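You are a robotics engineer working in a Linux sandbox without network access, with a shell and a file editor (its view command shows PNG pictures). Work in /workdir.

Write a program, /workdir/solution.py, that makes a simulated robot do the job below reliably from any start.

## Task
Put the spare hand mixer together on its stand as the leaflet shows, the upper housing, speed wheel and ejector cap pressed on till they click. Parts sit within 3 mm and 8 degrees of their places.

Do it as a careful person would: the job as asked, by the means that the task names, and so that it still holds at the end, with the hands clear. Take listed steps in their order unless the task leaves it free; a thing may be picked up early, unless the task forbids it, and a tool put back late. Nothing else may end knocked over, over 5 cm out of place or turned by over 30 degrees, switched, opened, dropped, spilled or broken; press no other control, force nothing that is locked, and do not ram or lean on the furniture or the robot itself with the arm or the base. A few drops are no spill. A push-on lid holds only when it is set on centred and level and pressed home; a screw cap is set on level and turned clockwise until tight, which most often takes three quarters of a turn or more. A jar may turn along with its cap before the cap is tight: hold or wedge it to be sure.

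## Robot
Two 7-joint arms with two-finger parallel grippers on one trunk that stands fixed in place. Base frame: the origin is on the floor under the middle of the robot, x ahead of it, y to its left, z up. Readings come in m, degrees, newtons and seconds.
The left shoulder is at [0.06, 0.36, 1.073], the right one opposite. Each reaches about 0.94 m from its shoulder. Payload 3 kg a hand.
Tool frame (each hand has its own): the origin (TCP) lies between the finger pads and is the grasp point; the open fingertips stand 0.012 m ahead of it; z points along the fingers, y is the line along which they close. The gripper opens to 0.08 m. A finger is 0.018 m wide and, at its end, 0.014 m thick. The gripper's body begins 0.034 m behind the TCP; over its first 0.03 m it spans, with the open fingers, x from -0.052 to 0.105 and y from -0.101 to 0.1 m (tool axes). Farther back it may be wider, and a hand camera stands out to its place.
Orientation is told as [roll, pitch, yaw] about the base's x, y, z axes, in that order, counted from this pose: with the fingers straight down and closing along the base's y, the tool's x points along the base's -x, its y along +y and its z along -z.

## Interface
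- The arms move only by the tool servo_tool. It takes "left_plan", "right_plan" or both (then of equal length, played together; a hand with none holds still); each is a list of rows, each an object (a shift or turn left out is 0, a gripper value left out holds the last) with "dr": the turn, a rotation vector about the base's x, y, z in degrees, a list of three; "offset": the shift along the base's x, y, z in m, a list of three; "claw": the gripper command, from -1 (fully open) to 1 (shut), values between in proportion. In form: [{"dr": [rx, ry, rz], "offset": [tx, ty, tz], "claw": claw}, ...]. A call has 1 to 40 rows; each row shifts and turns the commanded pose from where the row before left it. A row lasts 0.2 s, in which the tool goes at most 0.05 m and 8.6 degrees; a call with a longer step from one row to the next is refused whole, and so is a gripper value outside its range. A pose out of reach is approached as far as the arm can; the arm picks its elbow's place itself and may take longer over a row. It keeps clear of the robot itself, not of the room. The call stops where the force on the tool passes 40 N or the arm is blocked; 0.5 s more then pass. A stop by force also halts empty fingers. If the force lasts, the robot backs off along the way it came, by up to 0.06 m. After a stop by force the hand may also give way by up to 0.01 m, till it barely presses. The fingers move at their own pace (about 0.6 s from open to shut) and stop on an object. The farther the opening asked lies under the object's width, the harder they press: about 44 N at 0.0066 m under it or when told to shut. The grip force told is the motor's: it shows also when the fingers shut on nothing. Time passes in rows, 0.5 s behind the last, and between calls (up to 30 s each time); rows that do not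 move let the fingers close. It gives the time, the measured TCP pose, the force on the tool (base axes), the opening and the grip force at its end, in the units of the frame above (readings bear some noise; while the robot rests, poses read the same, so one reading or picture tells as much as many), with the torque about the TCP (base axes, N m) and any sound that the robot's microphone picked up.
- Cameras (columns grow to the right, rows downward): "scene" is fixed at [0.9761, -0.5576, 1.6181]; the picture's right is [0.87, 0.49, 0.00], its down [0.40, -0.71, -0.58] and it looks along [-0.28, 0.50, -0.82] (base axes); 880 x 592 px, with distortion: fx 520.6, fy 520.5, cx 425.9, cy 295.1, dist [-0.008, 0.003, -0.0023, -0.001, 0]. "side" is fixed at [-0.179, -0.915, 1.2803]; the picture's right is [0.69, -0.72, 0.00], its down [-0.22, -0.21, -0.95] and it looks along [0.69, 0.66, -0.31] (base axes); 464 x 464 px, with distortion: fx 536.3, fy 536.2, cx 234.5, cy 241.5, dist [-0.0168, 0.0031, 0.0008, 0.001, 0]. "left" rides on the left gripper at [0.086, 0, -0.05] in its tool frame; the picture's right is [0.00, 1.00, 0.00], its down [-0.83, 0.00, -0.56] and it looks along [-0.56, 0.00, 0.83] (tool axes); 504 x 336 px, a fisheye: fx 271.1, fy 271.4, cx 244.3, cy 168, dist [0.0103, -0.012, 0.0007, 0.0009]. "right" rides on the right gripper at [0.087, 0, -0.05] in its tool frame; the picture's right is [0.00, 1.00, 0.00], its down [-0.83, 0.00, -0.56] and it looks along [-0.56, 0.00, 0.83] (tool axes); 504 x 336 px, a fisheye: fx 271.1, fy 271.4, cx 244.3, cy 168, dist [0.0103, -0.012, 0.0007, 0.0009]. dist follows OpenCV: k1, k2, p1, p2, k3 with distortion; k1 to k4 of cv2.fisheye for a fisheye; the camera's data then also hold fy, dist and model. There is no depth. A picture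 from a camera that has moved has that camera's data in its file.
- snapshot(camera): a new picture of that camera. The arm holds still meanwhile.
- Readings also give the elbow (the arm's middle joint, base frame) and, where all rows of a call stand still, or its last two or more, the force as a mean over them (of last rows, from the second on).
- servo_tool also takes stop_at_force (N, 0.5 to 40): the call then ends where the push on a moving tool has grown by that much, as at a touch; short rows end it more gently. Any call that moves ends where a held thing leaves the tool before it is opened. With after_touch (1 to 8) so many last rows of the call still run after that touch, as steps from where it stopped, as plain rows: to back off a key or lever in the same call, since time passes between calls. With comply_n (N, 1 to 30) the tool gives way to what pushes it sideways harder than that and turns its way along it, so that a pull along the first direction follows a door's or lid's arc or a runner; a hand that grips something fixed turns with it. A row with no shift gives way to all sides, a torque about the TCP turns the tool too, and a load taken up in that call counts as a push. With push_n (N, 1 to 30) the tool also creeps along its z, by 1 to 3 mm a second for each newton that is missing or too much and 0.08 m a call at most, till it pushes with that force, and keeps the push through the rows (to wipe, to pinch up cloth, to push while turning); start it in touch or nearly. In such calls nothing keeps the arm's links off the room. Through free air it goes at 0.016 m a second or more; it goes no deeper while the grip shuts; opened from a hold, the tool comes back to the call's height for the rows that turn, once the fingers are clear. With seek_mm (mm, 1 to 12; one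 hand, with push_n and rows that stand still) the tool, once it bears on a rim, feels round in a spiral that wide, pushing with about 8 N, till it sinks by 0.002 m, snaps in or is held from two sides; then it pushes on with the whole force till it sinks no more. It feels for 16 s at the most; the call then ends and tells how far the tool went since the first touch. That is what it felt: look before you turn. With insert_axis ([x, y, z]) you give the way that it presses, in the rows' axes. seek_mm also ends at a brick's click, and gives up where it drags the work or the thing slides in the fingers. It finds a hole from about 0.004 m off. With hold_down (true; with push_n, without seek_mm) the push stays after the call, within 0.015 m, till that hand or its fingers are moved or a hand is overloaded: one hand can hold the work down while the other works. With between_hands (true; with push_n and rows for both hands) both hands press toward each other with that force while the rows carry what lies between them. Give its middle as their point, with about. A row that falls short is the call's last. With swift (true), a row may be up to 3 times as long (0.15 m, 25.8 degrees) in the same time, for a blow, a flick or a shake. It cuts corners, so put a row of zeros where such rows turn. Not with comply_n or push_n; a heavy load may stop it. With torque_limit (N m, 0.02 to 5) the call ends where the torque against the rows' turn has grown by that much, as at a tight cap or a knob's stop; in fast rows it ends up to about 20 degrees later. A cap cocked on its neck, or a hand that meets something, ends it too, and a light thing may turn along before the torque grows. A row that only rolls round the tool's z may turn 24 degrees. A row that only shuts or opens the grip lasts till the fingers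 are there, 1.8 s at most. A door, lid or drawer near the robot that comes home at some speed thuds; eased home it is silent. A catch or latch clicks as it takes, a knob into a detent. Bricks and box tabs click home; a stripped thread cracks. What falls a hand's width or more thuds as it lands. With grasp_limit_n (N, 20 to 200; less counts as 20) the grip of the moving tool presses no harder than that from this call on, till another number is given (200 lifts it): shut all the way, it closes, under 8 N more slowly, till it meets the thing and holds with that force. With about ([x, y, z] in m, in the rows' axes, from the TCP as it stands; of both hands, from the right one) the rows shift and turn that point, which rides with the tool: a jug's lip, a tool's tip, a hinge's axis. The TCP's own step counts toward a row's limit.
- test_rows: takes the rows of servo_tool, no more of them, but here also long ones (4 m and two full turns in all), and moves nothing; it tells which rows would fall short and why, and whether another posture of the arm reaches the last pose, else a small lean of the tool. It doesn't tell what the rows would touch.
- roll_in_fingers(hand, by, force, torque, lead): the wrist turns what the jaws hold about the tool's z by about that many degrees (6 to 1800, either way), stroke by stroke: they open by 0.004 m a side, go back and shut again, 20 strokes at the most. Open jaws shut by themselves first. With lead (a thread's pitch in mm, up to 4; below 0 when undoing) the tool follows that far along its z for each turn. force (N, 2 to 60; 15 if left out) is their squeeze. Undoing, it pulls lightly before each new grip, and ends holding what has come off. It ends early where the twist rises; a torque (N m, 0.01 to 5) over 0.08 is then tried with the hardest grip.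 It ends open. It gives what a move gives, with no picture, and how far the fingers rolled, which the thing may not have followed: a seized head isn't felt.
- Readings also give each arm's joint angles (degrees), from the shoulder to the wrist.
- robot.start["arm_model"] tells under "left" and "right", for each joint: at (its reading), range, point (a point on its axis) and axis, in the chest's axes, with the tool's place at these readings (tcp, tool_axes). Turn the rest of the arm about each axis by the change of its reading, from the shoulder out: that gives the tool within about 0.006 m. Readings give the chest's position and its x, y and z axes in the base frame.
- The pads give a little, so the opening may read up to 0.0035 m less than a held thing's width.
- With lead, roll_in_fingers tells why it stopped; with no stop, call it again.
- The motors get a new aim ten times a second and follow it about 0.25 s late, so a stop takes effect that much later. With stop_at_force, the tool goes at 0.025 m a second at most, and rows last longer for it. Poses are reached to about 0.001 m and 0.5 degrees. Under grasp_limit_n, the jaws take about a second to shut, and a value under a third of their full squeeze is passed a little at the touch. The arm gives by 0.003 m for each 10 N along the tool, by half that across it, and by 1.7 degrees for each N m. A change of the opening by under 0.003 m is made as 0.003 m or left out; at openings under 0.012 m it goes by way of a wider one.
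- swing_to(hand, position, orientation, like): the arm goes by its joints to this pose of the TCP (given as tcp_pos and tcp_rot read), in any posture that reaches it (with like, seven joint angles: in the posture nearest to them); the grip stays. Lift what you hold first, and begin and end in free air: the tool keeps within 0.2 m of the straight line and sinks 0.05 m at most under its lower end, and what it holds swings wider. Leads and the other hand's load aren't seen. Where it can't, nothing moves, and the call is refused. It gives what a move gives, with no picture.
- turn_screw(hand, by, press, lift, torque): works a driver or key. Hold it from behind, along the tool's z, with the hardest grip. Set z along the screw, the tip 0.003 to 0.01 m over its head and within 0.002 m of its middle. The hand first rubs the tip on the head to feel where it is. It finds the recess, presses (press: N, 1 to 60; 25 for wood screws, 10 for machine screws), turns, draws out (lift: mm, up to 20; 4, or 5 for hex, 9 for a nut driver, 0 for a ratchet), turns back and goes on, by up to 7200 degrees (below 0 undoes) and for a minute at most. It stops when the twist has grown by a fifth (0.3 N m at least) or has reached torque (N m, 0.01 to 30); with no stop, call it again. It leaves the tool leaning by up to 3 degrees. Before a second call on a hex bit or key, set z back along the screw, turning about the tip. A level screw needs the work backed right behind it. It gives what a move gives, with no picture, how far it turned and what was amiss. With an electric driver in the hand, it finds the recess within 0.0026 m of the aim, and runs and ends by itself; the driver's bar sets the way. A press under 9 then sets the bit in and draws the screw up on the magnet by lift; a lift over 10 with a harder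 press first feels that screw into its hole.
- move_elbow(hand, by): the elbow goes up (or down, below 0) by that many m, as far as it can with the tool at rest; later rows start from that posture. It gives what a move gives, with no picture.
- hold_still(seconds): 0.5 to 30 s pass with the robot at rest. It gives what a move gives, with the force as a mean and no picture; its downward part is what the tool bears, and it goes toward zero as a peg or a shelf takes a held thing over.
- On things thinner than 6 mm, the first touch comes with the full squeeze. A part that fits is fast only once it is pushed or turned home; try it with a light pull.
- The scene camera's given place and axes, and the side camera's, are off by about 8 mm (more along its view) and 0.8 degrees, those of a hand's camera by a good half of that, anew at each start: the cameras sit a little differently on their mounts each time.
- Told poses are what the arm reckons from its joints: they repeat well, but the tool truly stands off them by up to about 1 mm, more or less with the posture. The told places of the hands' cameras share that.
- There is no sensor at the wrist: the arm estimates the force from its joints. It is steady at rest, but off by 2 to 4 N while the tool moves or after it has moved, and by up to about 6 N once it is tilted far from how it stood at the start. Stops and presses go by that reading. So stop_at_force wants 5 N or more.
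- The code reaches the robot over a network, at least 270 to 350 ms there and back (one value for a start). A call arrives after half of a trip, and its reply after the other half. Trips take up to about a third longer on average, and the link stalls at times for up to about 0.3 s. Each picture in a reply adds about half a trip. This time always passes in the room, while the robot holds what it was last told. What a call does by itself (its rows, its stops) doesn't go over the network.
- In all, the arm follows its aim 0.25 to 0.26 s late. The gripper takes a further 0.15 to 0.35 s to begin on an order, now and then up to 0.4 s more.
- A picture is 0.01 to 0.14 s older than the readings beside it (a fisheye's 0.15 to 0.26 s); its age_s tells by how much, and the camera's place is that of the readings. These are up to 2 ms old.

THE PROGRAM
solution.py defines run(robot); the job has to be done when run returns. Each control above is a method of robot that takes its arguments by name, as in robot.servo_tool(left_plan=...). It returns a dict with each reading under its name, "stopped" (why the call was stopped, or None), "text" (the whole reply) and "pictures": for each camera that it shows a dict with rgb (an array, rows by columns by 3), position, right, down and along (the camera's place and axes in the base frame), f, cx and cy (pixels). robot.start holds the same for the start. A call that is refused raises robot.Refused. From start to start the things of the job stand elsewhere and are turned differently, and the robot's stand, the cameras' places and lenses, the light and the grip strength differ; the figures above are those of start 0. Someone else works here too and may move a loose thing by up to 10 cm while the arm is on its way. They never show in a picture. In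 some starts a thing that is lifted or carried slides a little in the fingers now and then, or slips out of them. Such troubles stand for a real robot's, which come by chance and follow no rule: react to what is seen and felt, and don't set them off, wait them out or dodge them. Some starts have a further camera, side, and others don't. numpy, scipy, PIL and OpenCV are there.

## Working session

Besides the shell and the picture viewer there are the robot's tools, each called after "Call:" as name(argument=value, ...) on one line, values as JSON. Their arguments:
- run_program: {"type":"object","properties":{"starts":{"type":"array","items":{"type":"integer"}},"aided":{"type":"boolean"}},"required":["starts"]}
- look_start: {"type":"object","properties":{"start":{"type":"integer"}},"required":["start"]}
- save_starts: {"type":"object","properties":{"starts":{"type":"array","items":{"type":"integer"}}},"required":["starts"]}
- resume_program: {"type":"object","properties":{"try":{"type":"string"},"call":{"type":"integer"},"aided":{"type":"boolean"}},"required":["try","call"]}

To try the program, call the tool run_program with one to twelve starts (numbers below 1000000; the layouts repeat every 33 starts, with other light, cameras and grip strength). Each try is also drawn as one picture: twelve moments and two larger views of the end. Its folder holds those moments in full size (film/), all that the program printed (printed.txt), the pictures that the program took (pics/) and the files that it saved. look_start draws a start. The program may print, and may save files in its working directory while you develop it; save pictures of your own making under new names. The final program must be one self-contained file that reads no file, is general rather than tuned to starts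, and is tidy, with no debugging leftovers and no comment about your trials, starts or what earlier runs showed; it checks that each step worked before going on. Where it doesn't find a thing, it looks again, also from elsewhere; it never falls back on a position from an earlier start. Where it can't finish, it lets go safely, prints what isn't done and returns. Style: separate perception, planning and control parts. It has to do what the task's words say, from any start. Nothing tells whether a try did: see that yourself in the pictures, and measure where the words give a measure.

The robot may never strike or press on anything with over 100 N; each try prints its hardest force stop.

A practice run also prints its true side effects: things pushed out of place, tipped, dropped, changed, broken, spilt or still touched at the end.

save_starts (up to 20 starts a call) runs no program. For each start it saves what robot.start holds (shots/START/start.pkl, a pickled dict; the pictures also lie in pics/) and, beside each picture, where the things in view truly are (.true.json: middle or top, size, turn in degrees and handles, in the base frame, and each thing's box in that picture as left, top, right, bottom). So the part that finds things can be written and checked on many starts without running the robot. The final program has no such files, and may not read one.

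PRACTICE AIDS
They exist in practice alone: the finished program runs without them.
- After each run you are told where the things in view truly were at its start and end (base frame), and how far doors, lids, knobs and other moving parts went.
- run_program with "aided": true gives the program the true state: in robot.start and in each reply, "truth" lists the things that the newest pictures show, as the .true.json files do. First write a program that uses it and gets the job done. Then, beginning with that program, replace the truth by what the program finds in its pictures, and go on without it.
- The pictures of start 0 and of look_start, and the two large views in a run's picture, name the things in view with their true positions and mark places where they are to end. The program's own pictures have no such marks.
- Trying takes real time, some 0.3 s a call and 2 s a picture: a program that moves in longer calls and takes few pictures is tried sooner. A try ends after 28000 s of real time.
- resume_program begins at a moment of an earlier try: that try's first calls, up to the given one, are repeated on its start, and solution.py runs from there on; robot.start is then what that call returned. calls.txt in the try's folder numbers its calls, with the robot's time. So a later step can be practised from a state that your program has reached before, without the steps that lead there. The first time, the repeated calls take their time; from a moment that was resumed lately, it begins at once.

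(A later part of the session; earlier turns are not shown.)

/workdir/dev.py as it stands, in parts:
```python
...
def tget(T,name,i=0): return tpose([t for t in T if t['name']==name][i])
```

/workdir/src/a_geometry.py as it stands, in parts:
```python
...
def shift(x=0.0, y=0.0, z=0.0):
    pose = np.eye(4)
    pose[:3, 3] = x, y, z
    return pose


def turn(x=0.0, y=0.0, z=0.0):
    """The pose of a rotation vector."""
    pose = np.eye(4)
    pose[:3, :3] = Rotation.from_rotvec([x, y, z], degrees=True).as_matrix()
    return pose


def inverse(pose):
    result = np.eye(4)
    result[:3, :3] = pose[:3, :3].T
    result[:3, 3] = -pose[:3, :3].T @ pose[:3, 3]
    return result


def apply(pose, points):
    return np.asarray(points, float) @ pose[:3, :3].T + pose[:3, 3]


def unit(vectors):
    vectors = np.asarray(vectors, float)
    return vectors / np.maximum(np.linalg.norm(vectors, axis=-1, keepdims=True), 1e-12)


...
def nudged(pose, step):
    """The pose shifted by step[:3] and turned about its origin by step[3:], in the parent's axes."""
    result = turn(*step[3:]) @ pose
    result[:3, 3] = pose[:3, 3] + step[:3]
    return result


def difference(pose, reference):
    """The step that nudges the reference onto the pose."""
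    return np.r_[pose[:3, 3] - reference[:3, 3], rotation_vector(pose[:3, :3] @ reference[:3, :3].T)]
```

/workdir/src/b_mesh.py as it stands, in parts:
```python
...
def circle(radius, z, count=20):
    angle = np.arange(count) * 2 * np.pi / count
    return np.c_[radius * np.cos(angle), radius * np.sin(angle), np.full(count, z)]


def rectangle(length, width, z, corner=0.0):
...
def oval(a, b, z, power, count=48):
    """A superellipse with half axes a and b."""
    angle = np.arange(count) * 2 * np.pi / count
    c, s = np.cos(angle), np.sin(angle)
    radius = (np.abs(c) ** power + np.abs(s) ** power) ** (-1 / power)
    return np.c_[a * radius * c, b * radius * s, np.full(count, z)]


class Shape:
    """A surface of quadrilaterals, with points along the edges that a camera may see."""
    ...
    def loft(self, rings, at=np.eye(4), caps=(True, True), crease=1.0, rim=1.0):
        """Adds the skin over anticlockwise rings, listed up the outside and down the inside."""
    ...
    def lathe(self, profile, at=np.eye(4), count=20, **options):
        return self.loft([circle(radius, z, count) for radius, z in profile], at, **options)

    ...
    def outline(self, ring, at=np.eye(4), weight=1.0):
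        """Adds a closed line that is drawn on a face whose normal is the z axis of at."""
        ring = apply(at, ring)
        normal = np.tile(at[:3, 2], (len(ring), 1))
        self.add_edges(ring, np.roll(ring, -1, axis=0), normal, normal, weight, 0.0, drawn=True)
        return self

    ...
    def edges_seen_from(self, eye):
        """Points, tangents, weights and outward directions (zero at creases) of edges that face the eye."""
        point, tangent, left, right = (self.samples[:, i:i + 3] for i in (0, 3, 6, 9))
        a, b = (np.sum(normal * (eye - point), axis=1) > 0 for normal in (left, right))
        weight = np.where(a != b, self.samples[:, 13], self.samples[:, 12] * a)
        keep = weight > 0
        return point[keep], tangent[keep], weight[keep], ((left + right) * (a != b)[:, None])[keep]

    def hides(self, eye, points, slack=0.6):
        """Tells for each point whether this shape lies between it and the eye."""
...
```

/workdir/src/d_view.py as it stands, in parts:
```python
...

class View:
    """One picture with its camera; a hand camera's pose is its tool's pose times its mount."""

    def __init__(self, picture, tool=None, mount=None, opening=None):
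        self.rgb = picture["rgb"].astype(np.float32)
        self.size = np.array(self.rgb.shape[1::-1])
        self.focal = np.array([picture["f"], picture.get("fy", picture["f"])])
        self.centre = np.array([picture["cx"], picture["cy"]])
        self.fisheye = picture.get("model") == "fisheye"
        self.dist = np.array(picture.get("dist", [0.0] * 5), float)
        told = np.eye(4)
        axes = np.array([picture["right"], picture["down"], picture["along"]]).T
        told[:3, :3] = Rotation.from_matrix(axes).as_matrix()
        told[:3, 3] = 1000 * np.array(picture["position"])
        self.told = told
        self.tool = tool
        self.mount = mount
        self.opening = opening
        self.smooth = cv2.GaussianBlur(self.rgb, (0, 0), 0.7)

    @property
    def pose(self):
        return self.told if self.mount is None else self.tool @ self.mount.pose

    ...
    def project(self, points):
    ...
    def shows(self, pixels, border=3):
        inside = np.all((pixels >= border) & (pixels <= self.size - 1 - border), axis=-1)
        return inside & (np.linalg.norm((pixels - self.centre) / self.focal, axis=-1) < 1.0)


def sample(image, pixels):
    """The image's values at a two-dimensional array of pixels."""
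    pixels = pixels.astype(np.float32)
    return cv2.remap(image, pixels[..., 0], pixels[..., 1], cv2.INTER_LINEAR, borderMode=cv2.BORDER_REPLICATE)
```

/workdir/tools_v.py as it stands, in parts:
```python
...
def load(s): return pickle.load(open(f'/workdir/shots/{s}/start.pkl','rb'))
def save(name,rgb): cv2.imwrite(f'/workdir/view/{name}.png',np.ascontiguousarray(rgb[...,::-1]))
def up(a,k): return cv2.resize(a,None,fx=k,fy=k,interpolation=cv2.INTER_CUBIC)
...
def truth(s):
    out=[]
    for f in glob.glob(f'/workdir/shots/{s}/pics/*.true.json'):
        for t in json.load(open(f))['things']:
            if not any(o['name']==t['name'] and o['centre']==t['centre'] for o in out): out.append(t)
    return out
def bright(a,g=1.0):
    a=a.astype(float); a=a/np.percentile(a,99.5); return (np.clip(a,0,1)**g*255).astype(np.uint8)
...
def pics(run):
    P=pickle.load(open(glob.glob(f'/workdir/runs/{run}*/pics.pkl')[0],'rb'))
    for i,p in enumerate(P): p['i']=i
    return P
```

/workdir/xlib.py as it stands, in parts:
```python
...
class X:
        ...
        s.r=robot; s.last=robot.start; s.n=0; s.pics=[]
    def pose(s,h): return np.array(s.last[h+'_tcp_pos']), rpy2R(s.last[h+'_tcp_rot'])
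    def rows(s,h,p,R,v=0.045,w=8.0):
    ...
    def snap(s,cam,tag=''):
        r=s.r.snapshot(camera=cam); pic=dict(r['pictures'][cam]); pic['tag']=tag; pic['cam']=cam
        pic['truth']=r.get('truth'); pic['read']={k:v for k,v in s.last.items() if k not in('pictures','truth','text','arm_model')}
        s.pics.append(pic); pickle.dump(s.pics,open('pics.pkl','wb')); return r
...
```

View /workdir/view/a.png

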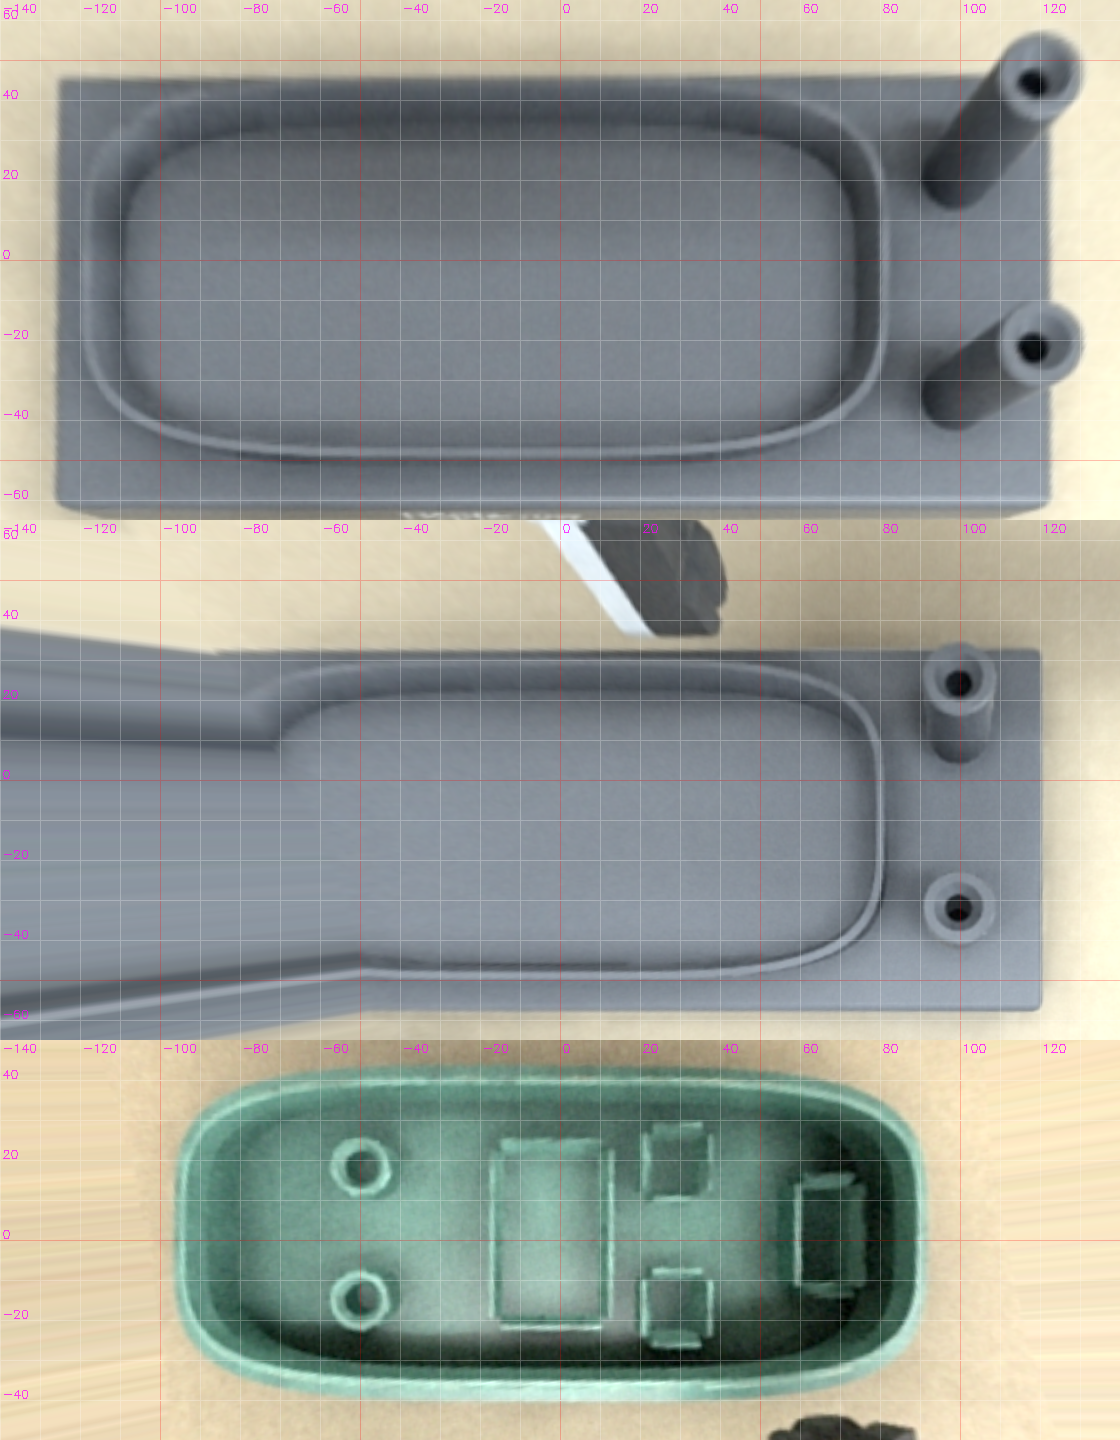

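```bash
cd /workdir; python3 - <<'E'
import re
s=open('src/d_view.py').read()
s=s.replace('''    """One picture with its camera; a hand camera's pose is its tool's pose times its mount."""

    def __init__(self, picture, tool=None, mount=None, opening=None):
''','''    """One picture with its camera; a hand camera's pose is its tool's pose times its mount."""

    def __init__(self, picture, hand=None, tools=None, mount=None):
''').replace('''        told = np.eye(4)
        axes = np.array([picture["right"], picture["down"], picture["along"]]).T
        told[:3, :3] = Rotation.from_matrix(axes).as_matrix()
        told[:3, 3] = 1000 * np.array(picture["position"])
        self.told = told
        self.tool = tool
        self.mount = mount
        self.opening = opening
''','''        self.told = camera_pose(picture)
        self.hand, self.tools, self.mount = hand, tools, mount
        self.fixtures = []      # the parts of the hand that are in the picture
''').replace("self.tool @ self.mount.pose","self.tools[self.hand] @ self.mount.pose").replace('''class View:''','''def camera_pose(picture):
    pose = shift(*1000 * np.array(picture["position"]))
    pose[:3, :3] = Rotation.from_matrix(np.array([picture[k] for k in ("right", "down", "along")]).T).as_matrix()
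    return pose


class View:''')
open('src/d_view.py','w').write(s)
E
cat > src/e_fit.py <<'E'


class Body:
    """Something with a pose, in the base frame or in a hand's tool frame, and a belief about that pose."""

    def __init__(self, shape, pose, hand=None, spread=(20, 20, 0.3, 0.2, 0.2, 20)):
        self.shape, self.pose, self.hand = shape, pose, hand
        self.believe(spread)

    def believe(self, spread):
        self.prior, self.spread = self.pose, np.array(spread, float)
        return self

    def parent(self, view):
        return np.eye(4) if self.hand is None else view.tools[self.hand]

    def placed(self, view):
        return self.parent(view) @ self.pose


class Edges:
    """The edges of a body that a view shows, and where the picture has them."""

    def __init__(self, view, body, others=()):
        self.view, self.body = view, body
        pose = body.placed(view)
        points, tangents, weights, outward = body.shape.edges_seen_from(apply(inverse(pose), view.eye))
        keep = view.shows(view.project(apply(pose, points)))
        for blocker in {id(b): b for b in [body, *others, *view.fixtures]}.values():
            back = inverse(blocker.placed(view))
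            keep[keep] = ~blocker.shape.hides(apply(back, view.eye), apply(back @ pose, points[keep]))
        self.points, self.weights = points[keep], weights[keep]
        self.index = np.flatnonzero(keep)
        world = apply(pose, self.points)
        self.pixels = view.project(world)
        run = view.project(world + 0.5 * tangents[keep] @ pose[:3, :3].T) - self.pixels
        self.weights = self.weights * np.minimum(1, np.linalg.norm(run, axis=1) * body.shape.spacing / 1.5)
        self.along = unit(run)
        self.across = self.along[:, ::-1] * [1, -1]
        out = view.project(world + 0.5 * outward[keep] @ pose[:3, :3].T) - self.pixels
        self.side = np.sign(np.sum(out * self.across, axis=1))

    def strengths(self, offsets):
        """How sharply the colour changes across each edge point, at these offsets in pixels."""
        ends = np.r_[offsets - 0.25, offsets[-1] + 0.25]
        line = self.pixels[:, None] + ends[None, :, None] * self.across[:, None]
        profile = sum(sample(self.view.smooth, line + k * self.along[:, None]) for k in (-1.2, 0, 1.2)) / 3
        change = np.linalg.norm(np.diff(profile, axis=1), axis=2) * 2
        return change / self.view.grain

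    def match(self, reach):
        """Picks the likeliest picture edge within reach pixels of each point."""
        self.found, self.trust = np.zeros(len(self.points)), np.zeros(len(self.points))
        if len(self.points):
            offsets = np.arange(-np.ceil(reach) - 0.5, np.ceil(reach) + 0.75, 0.5)
            strength = self.strengths(offsets)
            before, middle, after = strength[:, :-2], strength[:, 1:-1], strength[:, 2:]
            peak = (middle >= before) & (middle > after)
            value = peak * middle ** 2 / (middle ** 2 + 25) * middle ** 0.25
            best = np.argmax(value * np.exp(-(offsets[1:-1] / reach) ** 2), axis=1)
            rows = np.arange(len(best))
            a, b, c = before[rows, best], middle[rows, best], after[rows, best]
            self.found = offsets[1:-1][best] + 0.25 * (a - c) / np.minimum(a - 2 * b + c, -1e-6) * peak[rows, best]
            self.trust = peak[rows, best] * b ** 2 / (b ** 2 + 25)
        return self

    def misses(self):
        """The distances in pixels to the matched edges, the points, and the distances' slopes by them."""
        world = apply(self.body.placed(self.view), self.points)
        moved = self.view.project(world + np.r_[np.zeros((1, 3)), 0.1 * np.eye(3)][:, None])
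        offset = np.sum((moved - self.pixels) * self.across, axis=2)
        return offset[0] - self.found, world, (offset[1:] - offset[0]).T / 0.1

    def support(self):
        """The share of the edges that the picture confirms."""
        self.match(2)
        return np.sum(self.weights * self.trust * np.exp(-(self.found / 1.2) ** 2)) / (np.sum(self.weights) + 1e-9)


def pose_slopes(slopes, points, origin, axes):
    return np.c_[slopes @ axes, np.radians(np.cross(points - origin, slopes)) @ axes]


def fit(sightings, unknowns, others=(), reaches=(8, 5, 3, 2, 2)):
    """Moves the unknown bodies and camera mounts until the (view, body) sightings match the pictures."""
    slot = {id(unknown): slice(6 * i, 6 * i + 6) for i, unknown in enumerate(unknowns)}
    firmness = np.concatenate([unknown.spread ** -2 for unknown in unknowns])
    for reach in reaches:
        matched = [Edges(view, body, others).match(reach) for view, body in sightings]
        for _ in range(3):
            normal = np.diag(firmness)
            pull = firmness * np.concatenate([difference(u.prior, u.pose) for u in unknowns])
            for edges in matched:
                view, body = edges.view, edges.body
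                miss, world, slopes = edges.misses()
                jacobian = np.zeros((len(miss), len(pull)))
                if id(body) in slot:
                    jacobian[:, slot[id(body)]] = pose_slopes(
                        slopes, world, body.placed(view)[:3, 3], body.parent(view)[:3, :3])
                if id(view.mount) in slot:
                    jacobian[:, slot[id(view.mount)]] = -pose_slopes(
                        slopes, world, view.eye, view.tools[view.hand][:3, :3])
                weight = edges.weights * edges.trust / (1 + (miss / (0.35 * reach)) ** 2) ** 2
                normal += jacobian.T @ (jacobian * weight[:, None])
                pull -= jacobian.T @ (weight * miss)
            step = np.linalg.solve(normal, pull)
            for unknown in unknowns:
                unknown.pose = nudged(unknown.pose, step[slot[id(unknown)]])
    return np.linalg.inv(normal)
E
python3 - <<'E'
s=open('/workdir/src/d_view.py').read()
s=s.replace('''(0, 0), 0.7)
''','''(0, 0), 0.7)
        slope = np.linalg.norm(np.diff(self.smooth, axis=1), axis=2)
        self.grain = max(0.8, float(np.percentile(slope, 35)))
''')
open('/workdir/src/d_view.py','w').write(s)
E
cat >> dev.py <<'E'
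def rd_pose(r,h):
    T=shift(*np.array(r[h+'_tcp_pos'])*1000);T[:3,:3]=Rotation.from_euler('xyz',r[h+'_tcp_rot'],degrees=True).as_matrix()@np.diag([-1,1,-1]);return T
def nominal_mount(h,s):
    S=load(s);return inverse(rd_pose(S,h))@camera_pose(S['pictures'][h])
def xviews(P,s):
    nom={h:nominal_mount(h,s) for h in ('left','right')}
    M={h:Body(None,nom[h],spread=(4,4,4,.5,.5,.5)) for h in nom}
    V=[]
    for p in P:
        h=p['cam']
        if h not in nom: V.append(View(p));continue
        tools={k:rd_pose(p['read'],k) for k in nom};tools[h]=camera_pose(p)@inverse(nom[h])
        v=View(p,h,tools,M[h]);v.opening=p['read'][h+'_gripper_width']*1000;v.tag=p.get('tag','');V.append(v)
    return V,M
def overlay(v,bodies,k=3,others=(),pad=12,size=None,flip=True):
    im=up(bright(v.rgb,0.8),k).copy();allp=[]
    for b in bodies:
        e=Edges(v,b,list(others)+list(bodies)).match(2);allp.append(e.pixels)
        for p,f,t in zip(e.pixels,e.found,e.trust):
            c=(0,255,0) if abs(f)<0.7 and t>.3 else (255,0,0) if t>.3 else (0,0,255)
            cv2.circle(im,tuple(np.round(((p+.5)*k-.5)*4).astype(int)),4,c,-1,cv2.LINE_AA,2)
    a=np.concatenate(allp)
    if len(a):
        lo=np.maximum(a.min(0)-pad,0)*k;hi=(a.max(0)+pad)*k
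        im=im[int(lo[1]):int(hi[1]),int(lo[0]):int(hi[0])]
    return im[::-1,::-1] if flip and v.hand else im
def mosaic(ims,name,W=1600):
    rows=[[]];w=0
    for i in ims:
        if i.shape[1]>W: i=cv2.resize(i,None,fx=W/i.shape[1]-1e-3,fy=W/i.shape[1]-1e-3,interpolation=cv2.INTER_AREA)
        if w+i.shape[1]>W: rows.append([]);w=0
        rows[-1].append(i);w+=i.shape[1]
    out=[]
    for r in rows:
        if not r: continue
        h=max(i.shape[0] for i in r);a=np.zeros((h,W,3),np.uint8);x=0
        for i in r: a[:i.shape[0],x:x+i.shape[1]]=i;x+=i.shape[1]
        out.append(a)
    save(name,np.vstack(out))
def fit_shape(make,par,free,bodies,views,mounts=(),reaches=(5,3,3,2,2,2),sig=3.0,others=(),viewerr=0.4):
    """joint fit of shape parameters, body poses, mounts and per-view tool shifts; views: list of (view, body)"""
    global COUNT_HOOK
    par=dict(par);par0=dict(par);unk=list(bodies)+list(mounts);slot={id(u):slice(6*i,6*i+6) for i,u in enumerate(unk)}
    vs=list({id(v):v for v,b in views}.values());n0=6*len(unk);n1=n0+len(free);N=n1+3*len(vs)
    for v in vs:
        if not hasattr(v,'terr'): v.terr=np.zeros(3)
    for reach in reaches:
        rec=[];COUNT_HOOK=lambda c:(rec.append(c),c)[1];sh=make(par)
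        for b in bodies: b.shape=sh
        d=[]
        for f in free:
            it=iter(rec);COUNT_HOOK=lambda c:next(it)
            d.append((make({**par,f:par[f]+0.01}).samples[:,:3]-sh.samples[:,:3])/0.01)
        COUNT_HOOK=lambda c:c
        firm=np.r_[np.concatenate([u.spread**-2 for u in unk]),np.full(len(free),sig**-2.),np.full(3*len(vs),(viewerr/3)**-2.)]
        pull0=firm*np.r_[np.concatenate([difference(u.prior,u.pose) for u in unk]),[par0[f]-par[f] for f in free],np.concatenate([-v.terr for v in vs])]
        Js=[];Ms=[];Ws=[]
        for v,b in views:
            e=Edges(v,b,others).match(reach);miss,world,g=e.misses();J=np.zeros((len(miss),N))
            if id(b) in slot: J[:,slot[id(b)]]=pose_slopes(g,world,b.placed(v)[:3,3],b.parent(v)[:3,:3])
            if id(v.mount) in slot: J[:,slot[id(v.mount)]]=-pose_slopes(g,world,v.eye,v.tools[v.hand][:3,:3])
            if b.shape is sh:
                eye=apply(inverse(b.placed(v)),v.eye);S=sh.samples
                a,bb=(np.sum(S[:,i:i+3]*(eye-S[:,:3]),axis=1)>0 for i in (6,9));idx=np.flatnonzero(np.where(a!=bb,S[:,13],S[:,12]*a)>0)[e.index]
                gl=g@b.placed(v)[:3,:3]
                for i in range(len(free)): J[:,n0+i]=np.sum(gl*d[i][idx],axis=1)
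            if b.hand is None: k=n1+3*[id(x) for x in vs].index(id(v));J[:,k:k+3]=-g
            Js.append(J);Ms.append(miss);Ws.append(e.weights*e.trust)
        J=np.vstack(Js);m=np.concatenate(Ms);w0=np.concatenate(Ws);st=np.zeros(N)
        for _ in range(5):
            w=w0/(1+((m+J@st)/(0.35*reach))**2)**2
            H=np.diag(firm)+J.T@(J*w[:,None]);st=np.linalg.solve(H,pull0-J.T@(w*m))
        for u in unk: u.pose=nudged(u.pose,st[slot[id(u)]])
        for i,f in enumerate(free): par[f]+=st[n0+i]
        for i,v in enumerate(vs): s=st[n1+3*i:n1+3*i+3];v.terr=v.terr+s;v.tools[v.hand]=shift(*s)@v.tools[v.hand]
    sh=make(par)
    for b in bodies: b.shape=sh
    sd=np.sqrt(np.diag(np.linalg.inv(H)))[n0:n1]
    print(' '.join(f'{f}={par[f]:.2f}'+(f'(±{s:.1f})' if s>.15 else '') for f,s in zip(free,sd)),'| rms',round(float(np.sqrt(np.sum(w*m*m)/np.sum(w))),2),'terr',np.abs([v.terr for v in vs]).max(0))
    return par
E
cat > m1.py <<'E'
from dev import *
from types import SimpleNamespace as NS
P=pics('006');T=truth(15);V,M=xviews(P,15)
def stand(p):
    p=NS(**p);s=Shape(2.5).box(p.L,p.W,p.z0,p.h,fillet=p.fil,crease=0)
    s.loft([oval(p.a0,p.b0,p.h,p.pw),oval(p.a1,p.b1,p.hr,p.pw),oval(p.a2,p.b2,p.hr,p.pw),oval(p.a3,p.b3,p.h,p.pw)],shift(p.cx),caps=(False,False))
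    for y in (-1,1): s.lathe([(p.ro,p.h),(p.ro,p.hs),(p.r1,p.hs),(p.r2,p.hs-p.ch),(p.r2,p.h)],shift(p.sx,y*p.sy),caps=(False,False)).outline(circle(p.r2,p.hs-p.ch),shift(p.sx,y*p.sy))
    return s
ps=dict(L=256,W=112,z0=0,h=16,fil=2,a0=97,b0=45,a1=100,b1=47,a2=98,b2=45,a3=93,b3=42,hr=25,pw=4,cx=-16,ro=9,r1=6,r2=3.5,ch=2.5,hs=46,sx=104,sy=28)
if __name__=='__main__':
    b=Body(stand(ps),tget(T,'mixer stand'),spread=(.2,.2,.05,.02,.02,.1))
    vs=[(V[i],b) for i in range(50,57)]
    fit(vs,[M['right']],reaches=(12,8,5,3));print(difference(M['right'].pose,M['right'].prior))
    ps=fit_shape(stand,ps,[k for k in ps if k not in('L','W','z0')],[b],vs,[M['right']])
    print(difference(M['right'].pose,M['right'].prior),b.pose[:3,3])
    mosaic([overlay(V[i],[b],k=2) for i in (50,51,52,54,55)],'a',1700)
E
time python3 m1.py
```

```text
[-2.46 -2.62  4.17 -0.22 -0.44 -0.07]
h=18.70(±0.3) fil=4.58(±0.3) a0=97.18(±0.4) b0=43.26(±0.6) a1=96.98 b1=45.86 a2=97.06 b2=43.62 a3=93.00(±3.0) b3=42.00(±3.0) hr=25.92(±0.2) pw=4.04 cx=-16.19 ro=8.89 r1=5.39 r2=5.76 ch=0.37 hs=45.02(±0.2) sx=101.97 sy=28.04 | rms 0.29 terr [0.34 0.13 0.19]
[-3.92 -2.14  4.49 -0.19 -0.43 -0.03] [ 763.82 -105.57  740.04]
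real	0m2.955s
user	0m3.212s
sys	0m0.732s
```

View /workdir/view/a.png

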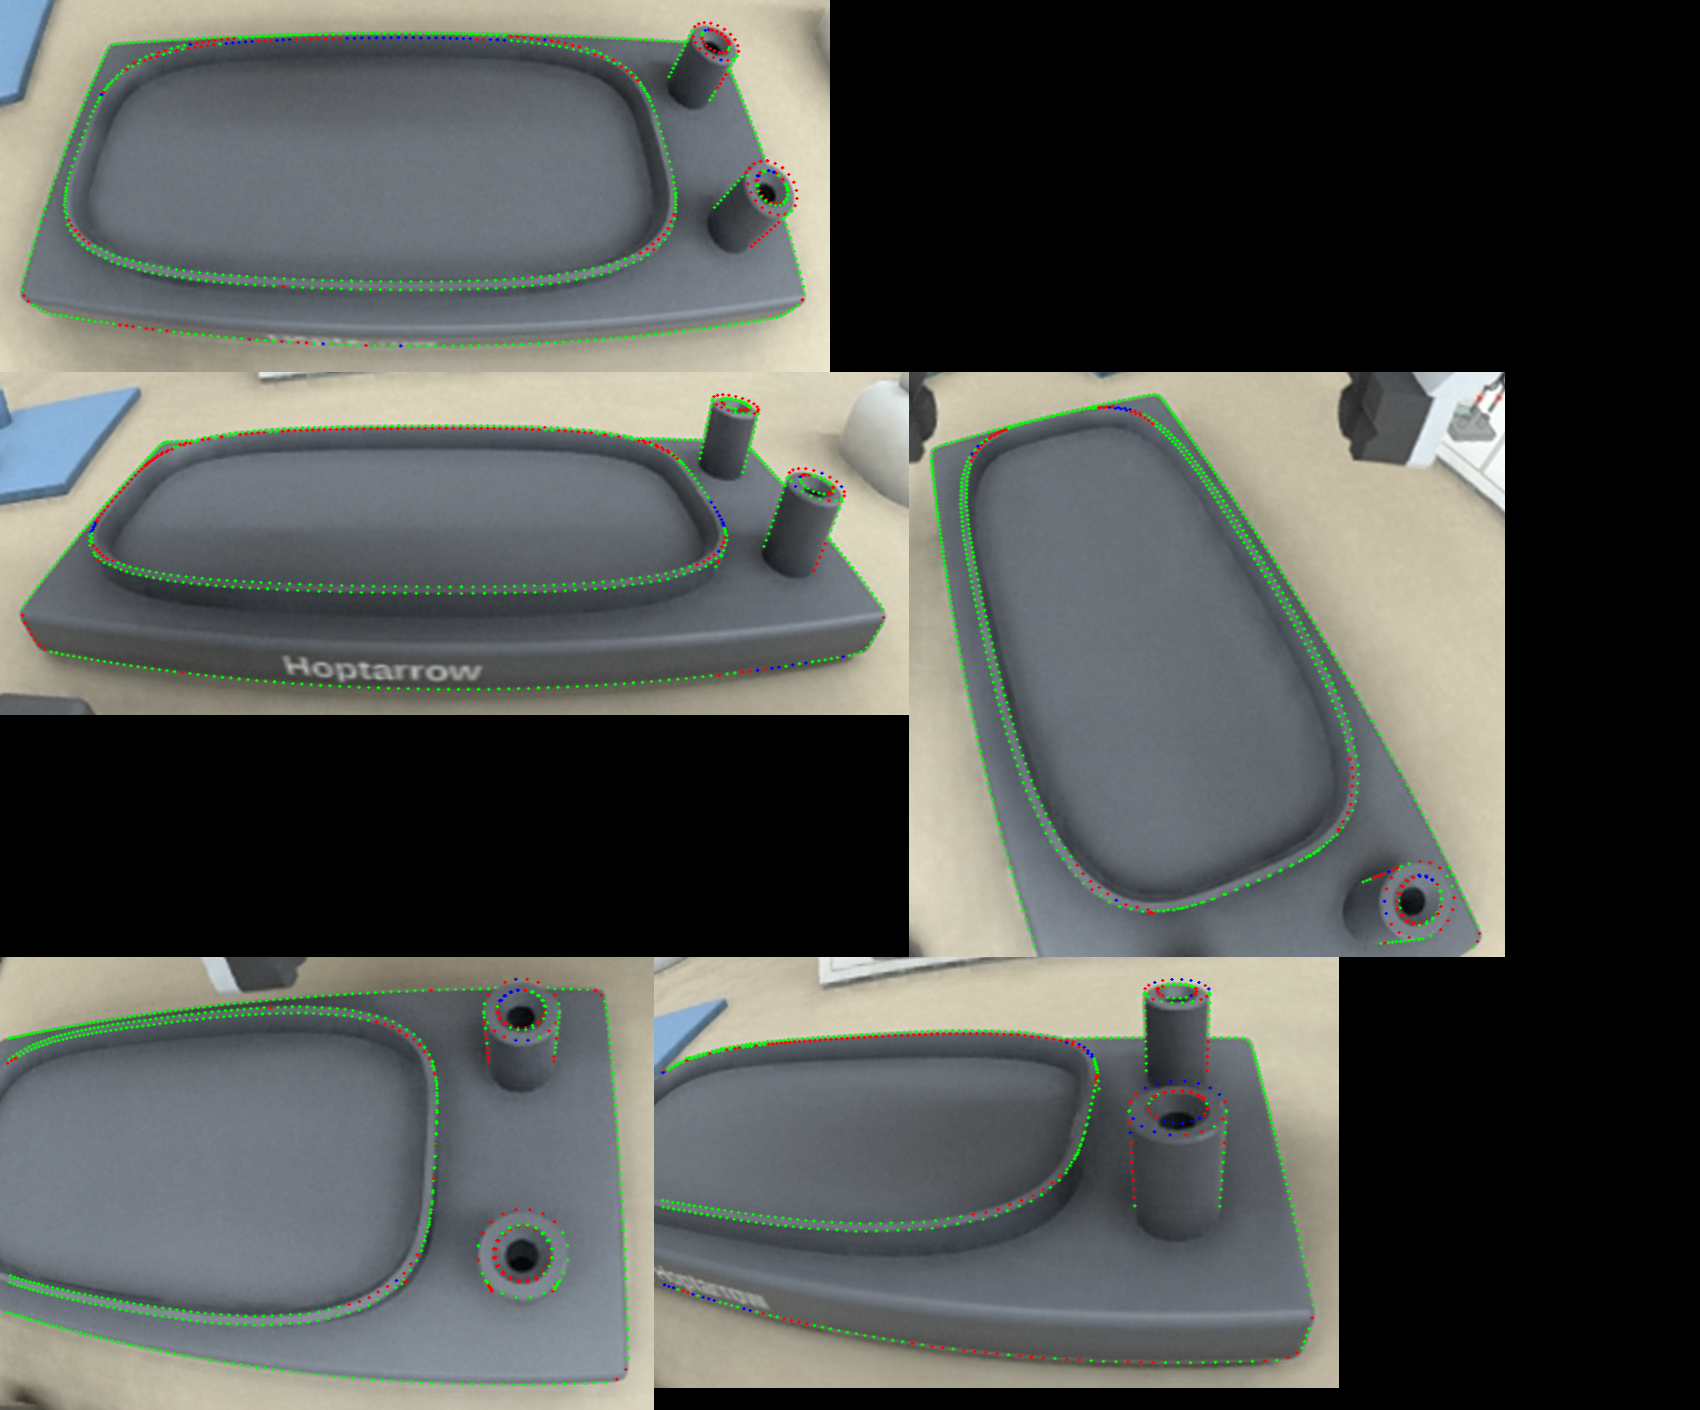

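```bash
cd /workdir; cat > m2.py <<'E'
from dev import *
from types import SimpleNamespace as NS
P=pics('006');T=truth(15);V,M=xviews(P,15)
M['right'].pose=nudged(M['right'].pose,np.array([-3,-2.3,4.2,-.2,-.43,-.03]))
def brush(p):
    p=NS(**p);s=Shape(1.0).box(p.L,p.W,0,p.h,fillet=p.fil,crease=0)
    for sg in(-1,1): s.outline(rectangle(p.cw,p.ch,0),shift(0,sg*p.cy,p.cz)@turn(x=-90*sg))
    return s
def switch(p):
    p=NS(**p);return Shape(1.0).box(p.L,p.W,0,p.h,fillet=p.fil,crease=0).box(p.bl,p.bw,p.h-1,p.bh,fillet=.8)
def yoke(p):
    p=NS(**p);s=Shape(1.0).box(p.L,p.W,0,p.h).lathe([(p.r,p.h),(p.r,p.h1),(p.r2,p.h2)])
    for y in(-1,1): s.outline(circle(p.hr,p.h),shift(0,y*p.hy))
    return s
def motor(p):
    p=NS(**p);s=Shape(1.2).box(p.L,p.W,0,p.h,fillet=p.fil,crease=0)
    for x in(-1,1): s.box(p.cl,p.cw,p.az-p.chh,p.az+p.chh,shift(x*p.cx),fillet=p.cf,crease=0)
    ax=shift(0,0,p.az)@turn(y=90)
    s.lathe([(p.wr,p.x0),(p.wr,-20)],ax).lathe([(p.cr,p.c0),(p.cr,p.c1)],ax).lathe([(2.2,p.c1),(2.2,p.f0)],ax).lathe([(p.fr,p.f1-1.5),(p.fr,p.f1)],ax)
    return s
def cap(p):
    p=NS(**p);return Shape(1.0).lathe([(p.r0,0),(p.r0,p.h0),(p.r1,p.h1),(p.r2,p.h2),(p.r3,p.h3)],count=24,crease=0)
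def swheel(p):
    p=NS(**p);return Shape(1.0).lathe([(p.r0,0),(p.r0,p.h0),(p.r1,p.h1)],count=24,crease=0)
J={'brush':(brush,dict(L=12,W=14,h=36,fil=1,cw=6,ch=8,cy=7.2,cz=16),[('brush holder',0,range(36,40)),('brush holder',1,range(40,42))]),
'switch':(switch,dict(L=12,W=26,h=35,fil=1,bl=7,bw=8,bh=39),[('speed switch',0,range(42,46))]),
'yoke':(yoke,dict(L=18,W=56,h=8,r=3.3,h1=22,h2=24,r2=1.5,hr=4.6,hy=17),[('ejector yoke',0,range(31,36))]),
'motor':(motor,dict(L=24,W=44,h=36,fil=2.5,cl=9,cw=32,chh=10,az=20,cx=17,cf=3,wr=2.5,x0=-66,cr=6.5,c0=24,c1=38,f0=48,f1=60,fr=15),[('mixer motor',0,range(24,31))]),
'cap':(cap,dict(r0=9,h0=13,r1=8,h1=15.5,r2=6,h2=17,r3=3,h3=17.8),[('ejector cap',0,(46,47,44))]),
'swheel':(swheel,dict(r0=10.5,h0=12,r1=9,h1=14),[('speed wheel',0,(48,49))])}
B={};S={}
for k,(mk,p,l) in J.items():
    B[k]=[Body(mk(p),tget(T,n,i)@shift(3*(k=='motor')),spread=(.3,.3,.05,.02,.02,.5) if k!='motor' else (3,3,.05,.02,.02,.5)) for n,i,_ in l];S[k]=[(V[j],b) for b,(_,_,r) in zip(B[k],l) for j in r]
allb=sum(B.values(),[]);alls=sum(S.values(),[])
fit(alls,allb+[M['right']],reaches=(8,5,3,2));print(difference(M['right'].pose,M['right'].prior))
for it in range(2):
    for k,(mk,p,l) in J.items():
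        print(k,end=' ');p.update(fit_shape(mk,p,list(p),B[k],S[k],viewerr=.1+.2*it,sig=1.5))
    fit(alls,allb+[M['right']],reaches=(3,2));print(difference(M['right'].pose,M['right'].prior))
for b in allb: print(difference(b.pose,b.prior))
mosaic([overlay(v,[b],k=3,pad=6) for k in S for v,b in S[k][:4]],'a',1700)
pickle.dump(M['right'].pose,open('mount15r.pkl','wb'))
E
time python3 m2.py
```

```text
[-4.3  -2.61  1.66 -0.15 -0.08 -0.41]
brush L=11.49 W=13.82 h=35.61 fil=0.47(±0.2) cw=6.10(±0.2) ch=8.37(±0.2) cy=7.03 cz=17.49(±0.2) | rms 0.32 terr [0.01 0.02 0.01]
switch L=11.77(±0.2) W=25.38(±0.2) h=33.24 fil=0.10(±0.3) bl=6.01(±0.2) bw=7.86(±0.2) bh=38.60 | rms 0.29 terr [0.01 0.02 0.01]
yoke L=17.96 W=56.26 h=8.08 r=3.40 h1=22.05(±0.3) h2=23.93(±0.7) r2=1.53(±0.9) hr=4.71 hy=17.60 | rms 0.3 terr [0.04 0.02 0.03]
motor L=26.10 W=44.12 h=35.35 fil=2.47(±0.2) cl=7.04 cw=32.83(±0.3) chh=12.16(±0.2) az=19.41 cx=16.82 cf=2.70(±0.3) wr=2.32 x0=-65.14(±0.2) cr=6.51 c0=24.74(±0.2) c1=38.63(±0.2) f0=48.15(±0.2) f1=59.70 fr=14.86 | rms 0.39 terr [0.02 0.02 0.01]
cap r0=8.86 h0=13.90(±0.6) r1=7.66(±0.9) h1=15.29(±0.8) r2=5.75(±1.3) h2=16.32(±0.7) r3=2.79(±1.4) h3=17.31(±0.7) | rms 0.33 terr [0.01 0.01 0.  ]
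swheel r0=10.64 h0=11.93(±0.4) r1=9.03(±1.0) h1=13.37(±0.7) | rms 0.26 terr [0.01 0.01 0.01]
[-3.86 -2.66  1.99 -0.17 -0.36 -0.41]
brush L=11.60 W=13.92 h=35.69 fil=0.68(±0.2) cw=6.06(±0.2) ch=8.38(±0.2) cy=7.08 cz=17.51(±0.2) | rms 0.3 terr [0.09 0.14 0.05]
switch L=11.54(±0.2) W=25.39(±0.2) h=33.22(±0.2) fil=0.02(±0.3) bl=6.01(±0.2) bw=7.76(±0.2) bh=38.59 | rms 0.24 terr [0.08 0.12 0.11]
yoke L=17.96 W=56.23 h=8.24 r=3.40 h1=22.10(±0.3) h2=23.89(±0.6) r2=1.59(±0.9) hr=4.73 hy=17.62 | rms 0.23 terr [0.22 0.12 0.17]
motor L=26.18 W=44.16 h=35.48 fil=2.58(±0.2) cl=7.23(±0.2) cw=33.33 chh=14.09 az=18.27 cx=16.74 cf=4.50 wr=1.56 x0=-65.15(±0.2) cr=6.65 c0=25.30 c1=39.74 f0=48.91(±0.2) f1=59.73 fr=15.80 | rms 0.39 terr [0.18 0.14 0.07]
cap r0=8.82 h0=14.44(±0.6) r1=7.63(±0.9) h1=15.33(±0.6) r2=5.76(±1.4) h2=16.43(±0.7) r3=2.79(±1.5) h3=17.31(±1.5) | rms 0.26 terr [0.05 0.06 0.01]
swheel r0=10.61 h0=11.98(±0.5) r1=9.09(±0.8) h1=13.42(±0.5) | rms 0.25 terr [0.05 0.07 0.04]
[-3.72 -2.55  2.13 -0.12 -0.46 -0.4 ]
[-0.32  0.71 -0.02 -0.   -0.    0.01]
[-0.22  0.86 -0.   -0.   -0.    0.2 ]
[ 0.35  0.42 -0.03 -0.    0.    0.24]
[-0.33  1.   -0.02  0.   -0.    0.2 ]
[-0.22  0.13 -0.01  0.01 -0.   -0.14]
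[ 0.2  0.6  0.  -0.   0.   0. ]
[ 0.22  0.59 -0.01 -0.   -0.   -0.  ]
real	0m7.264s
user	0m9.716s
sys	0m0.928s
```

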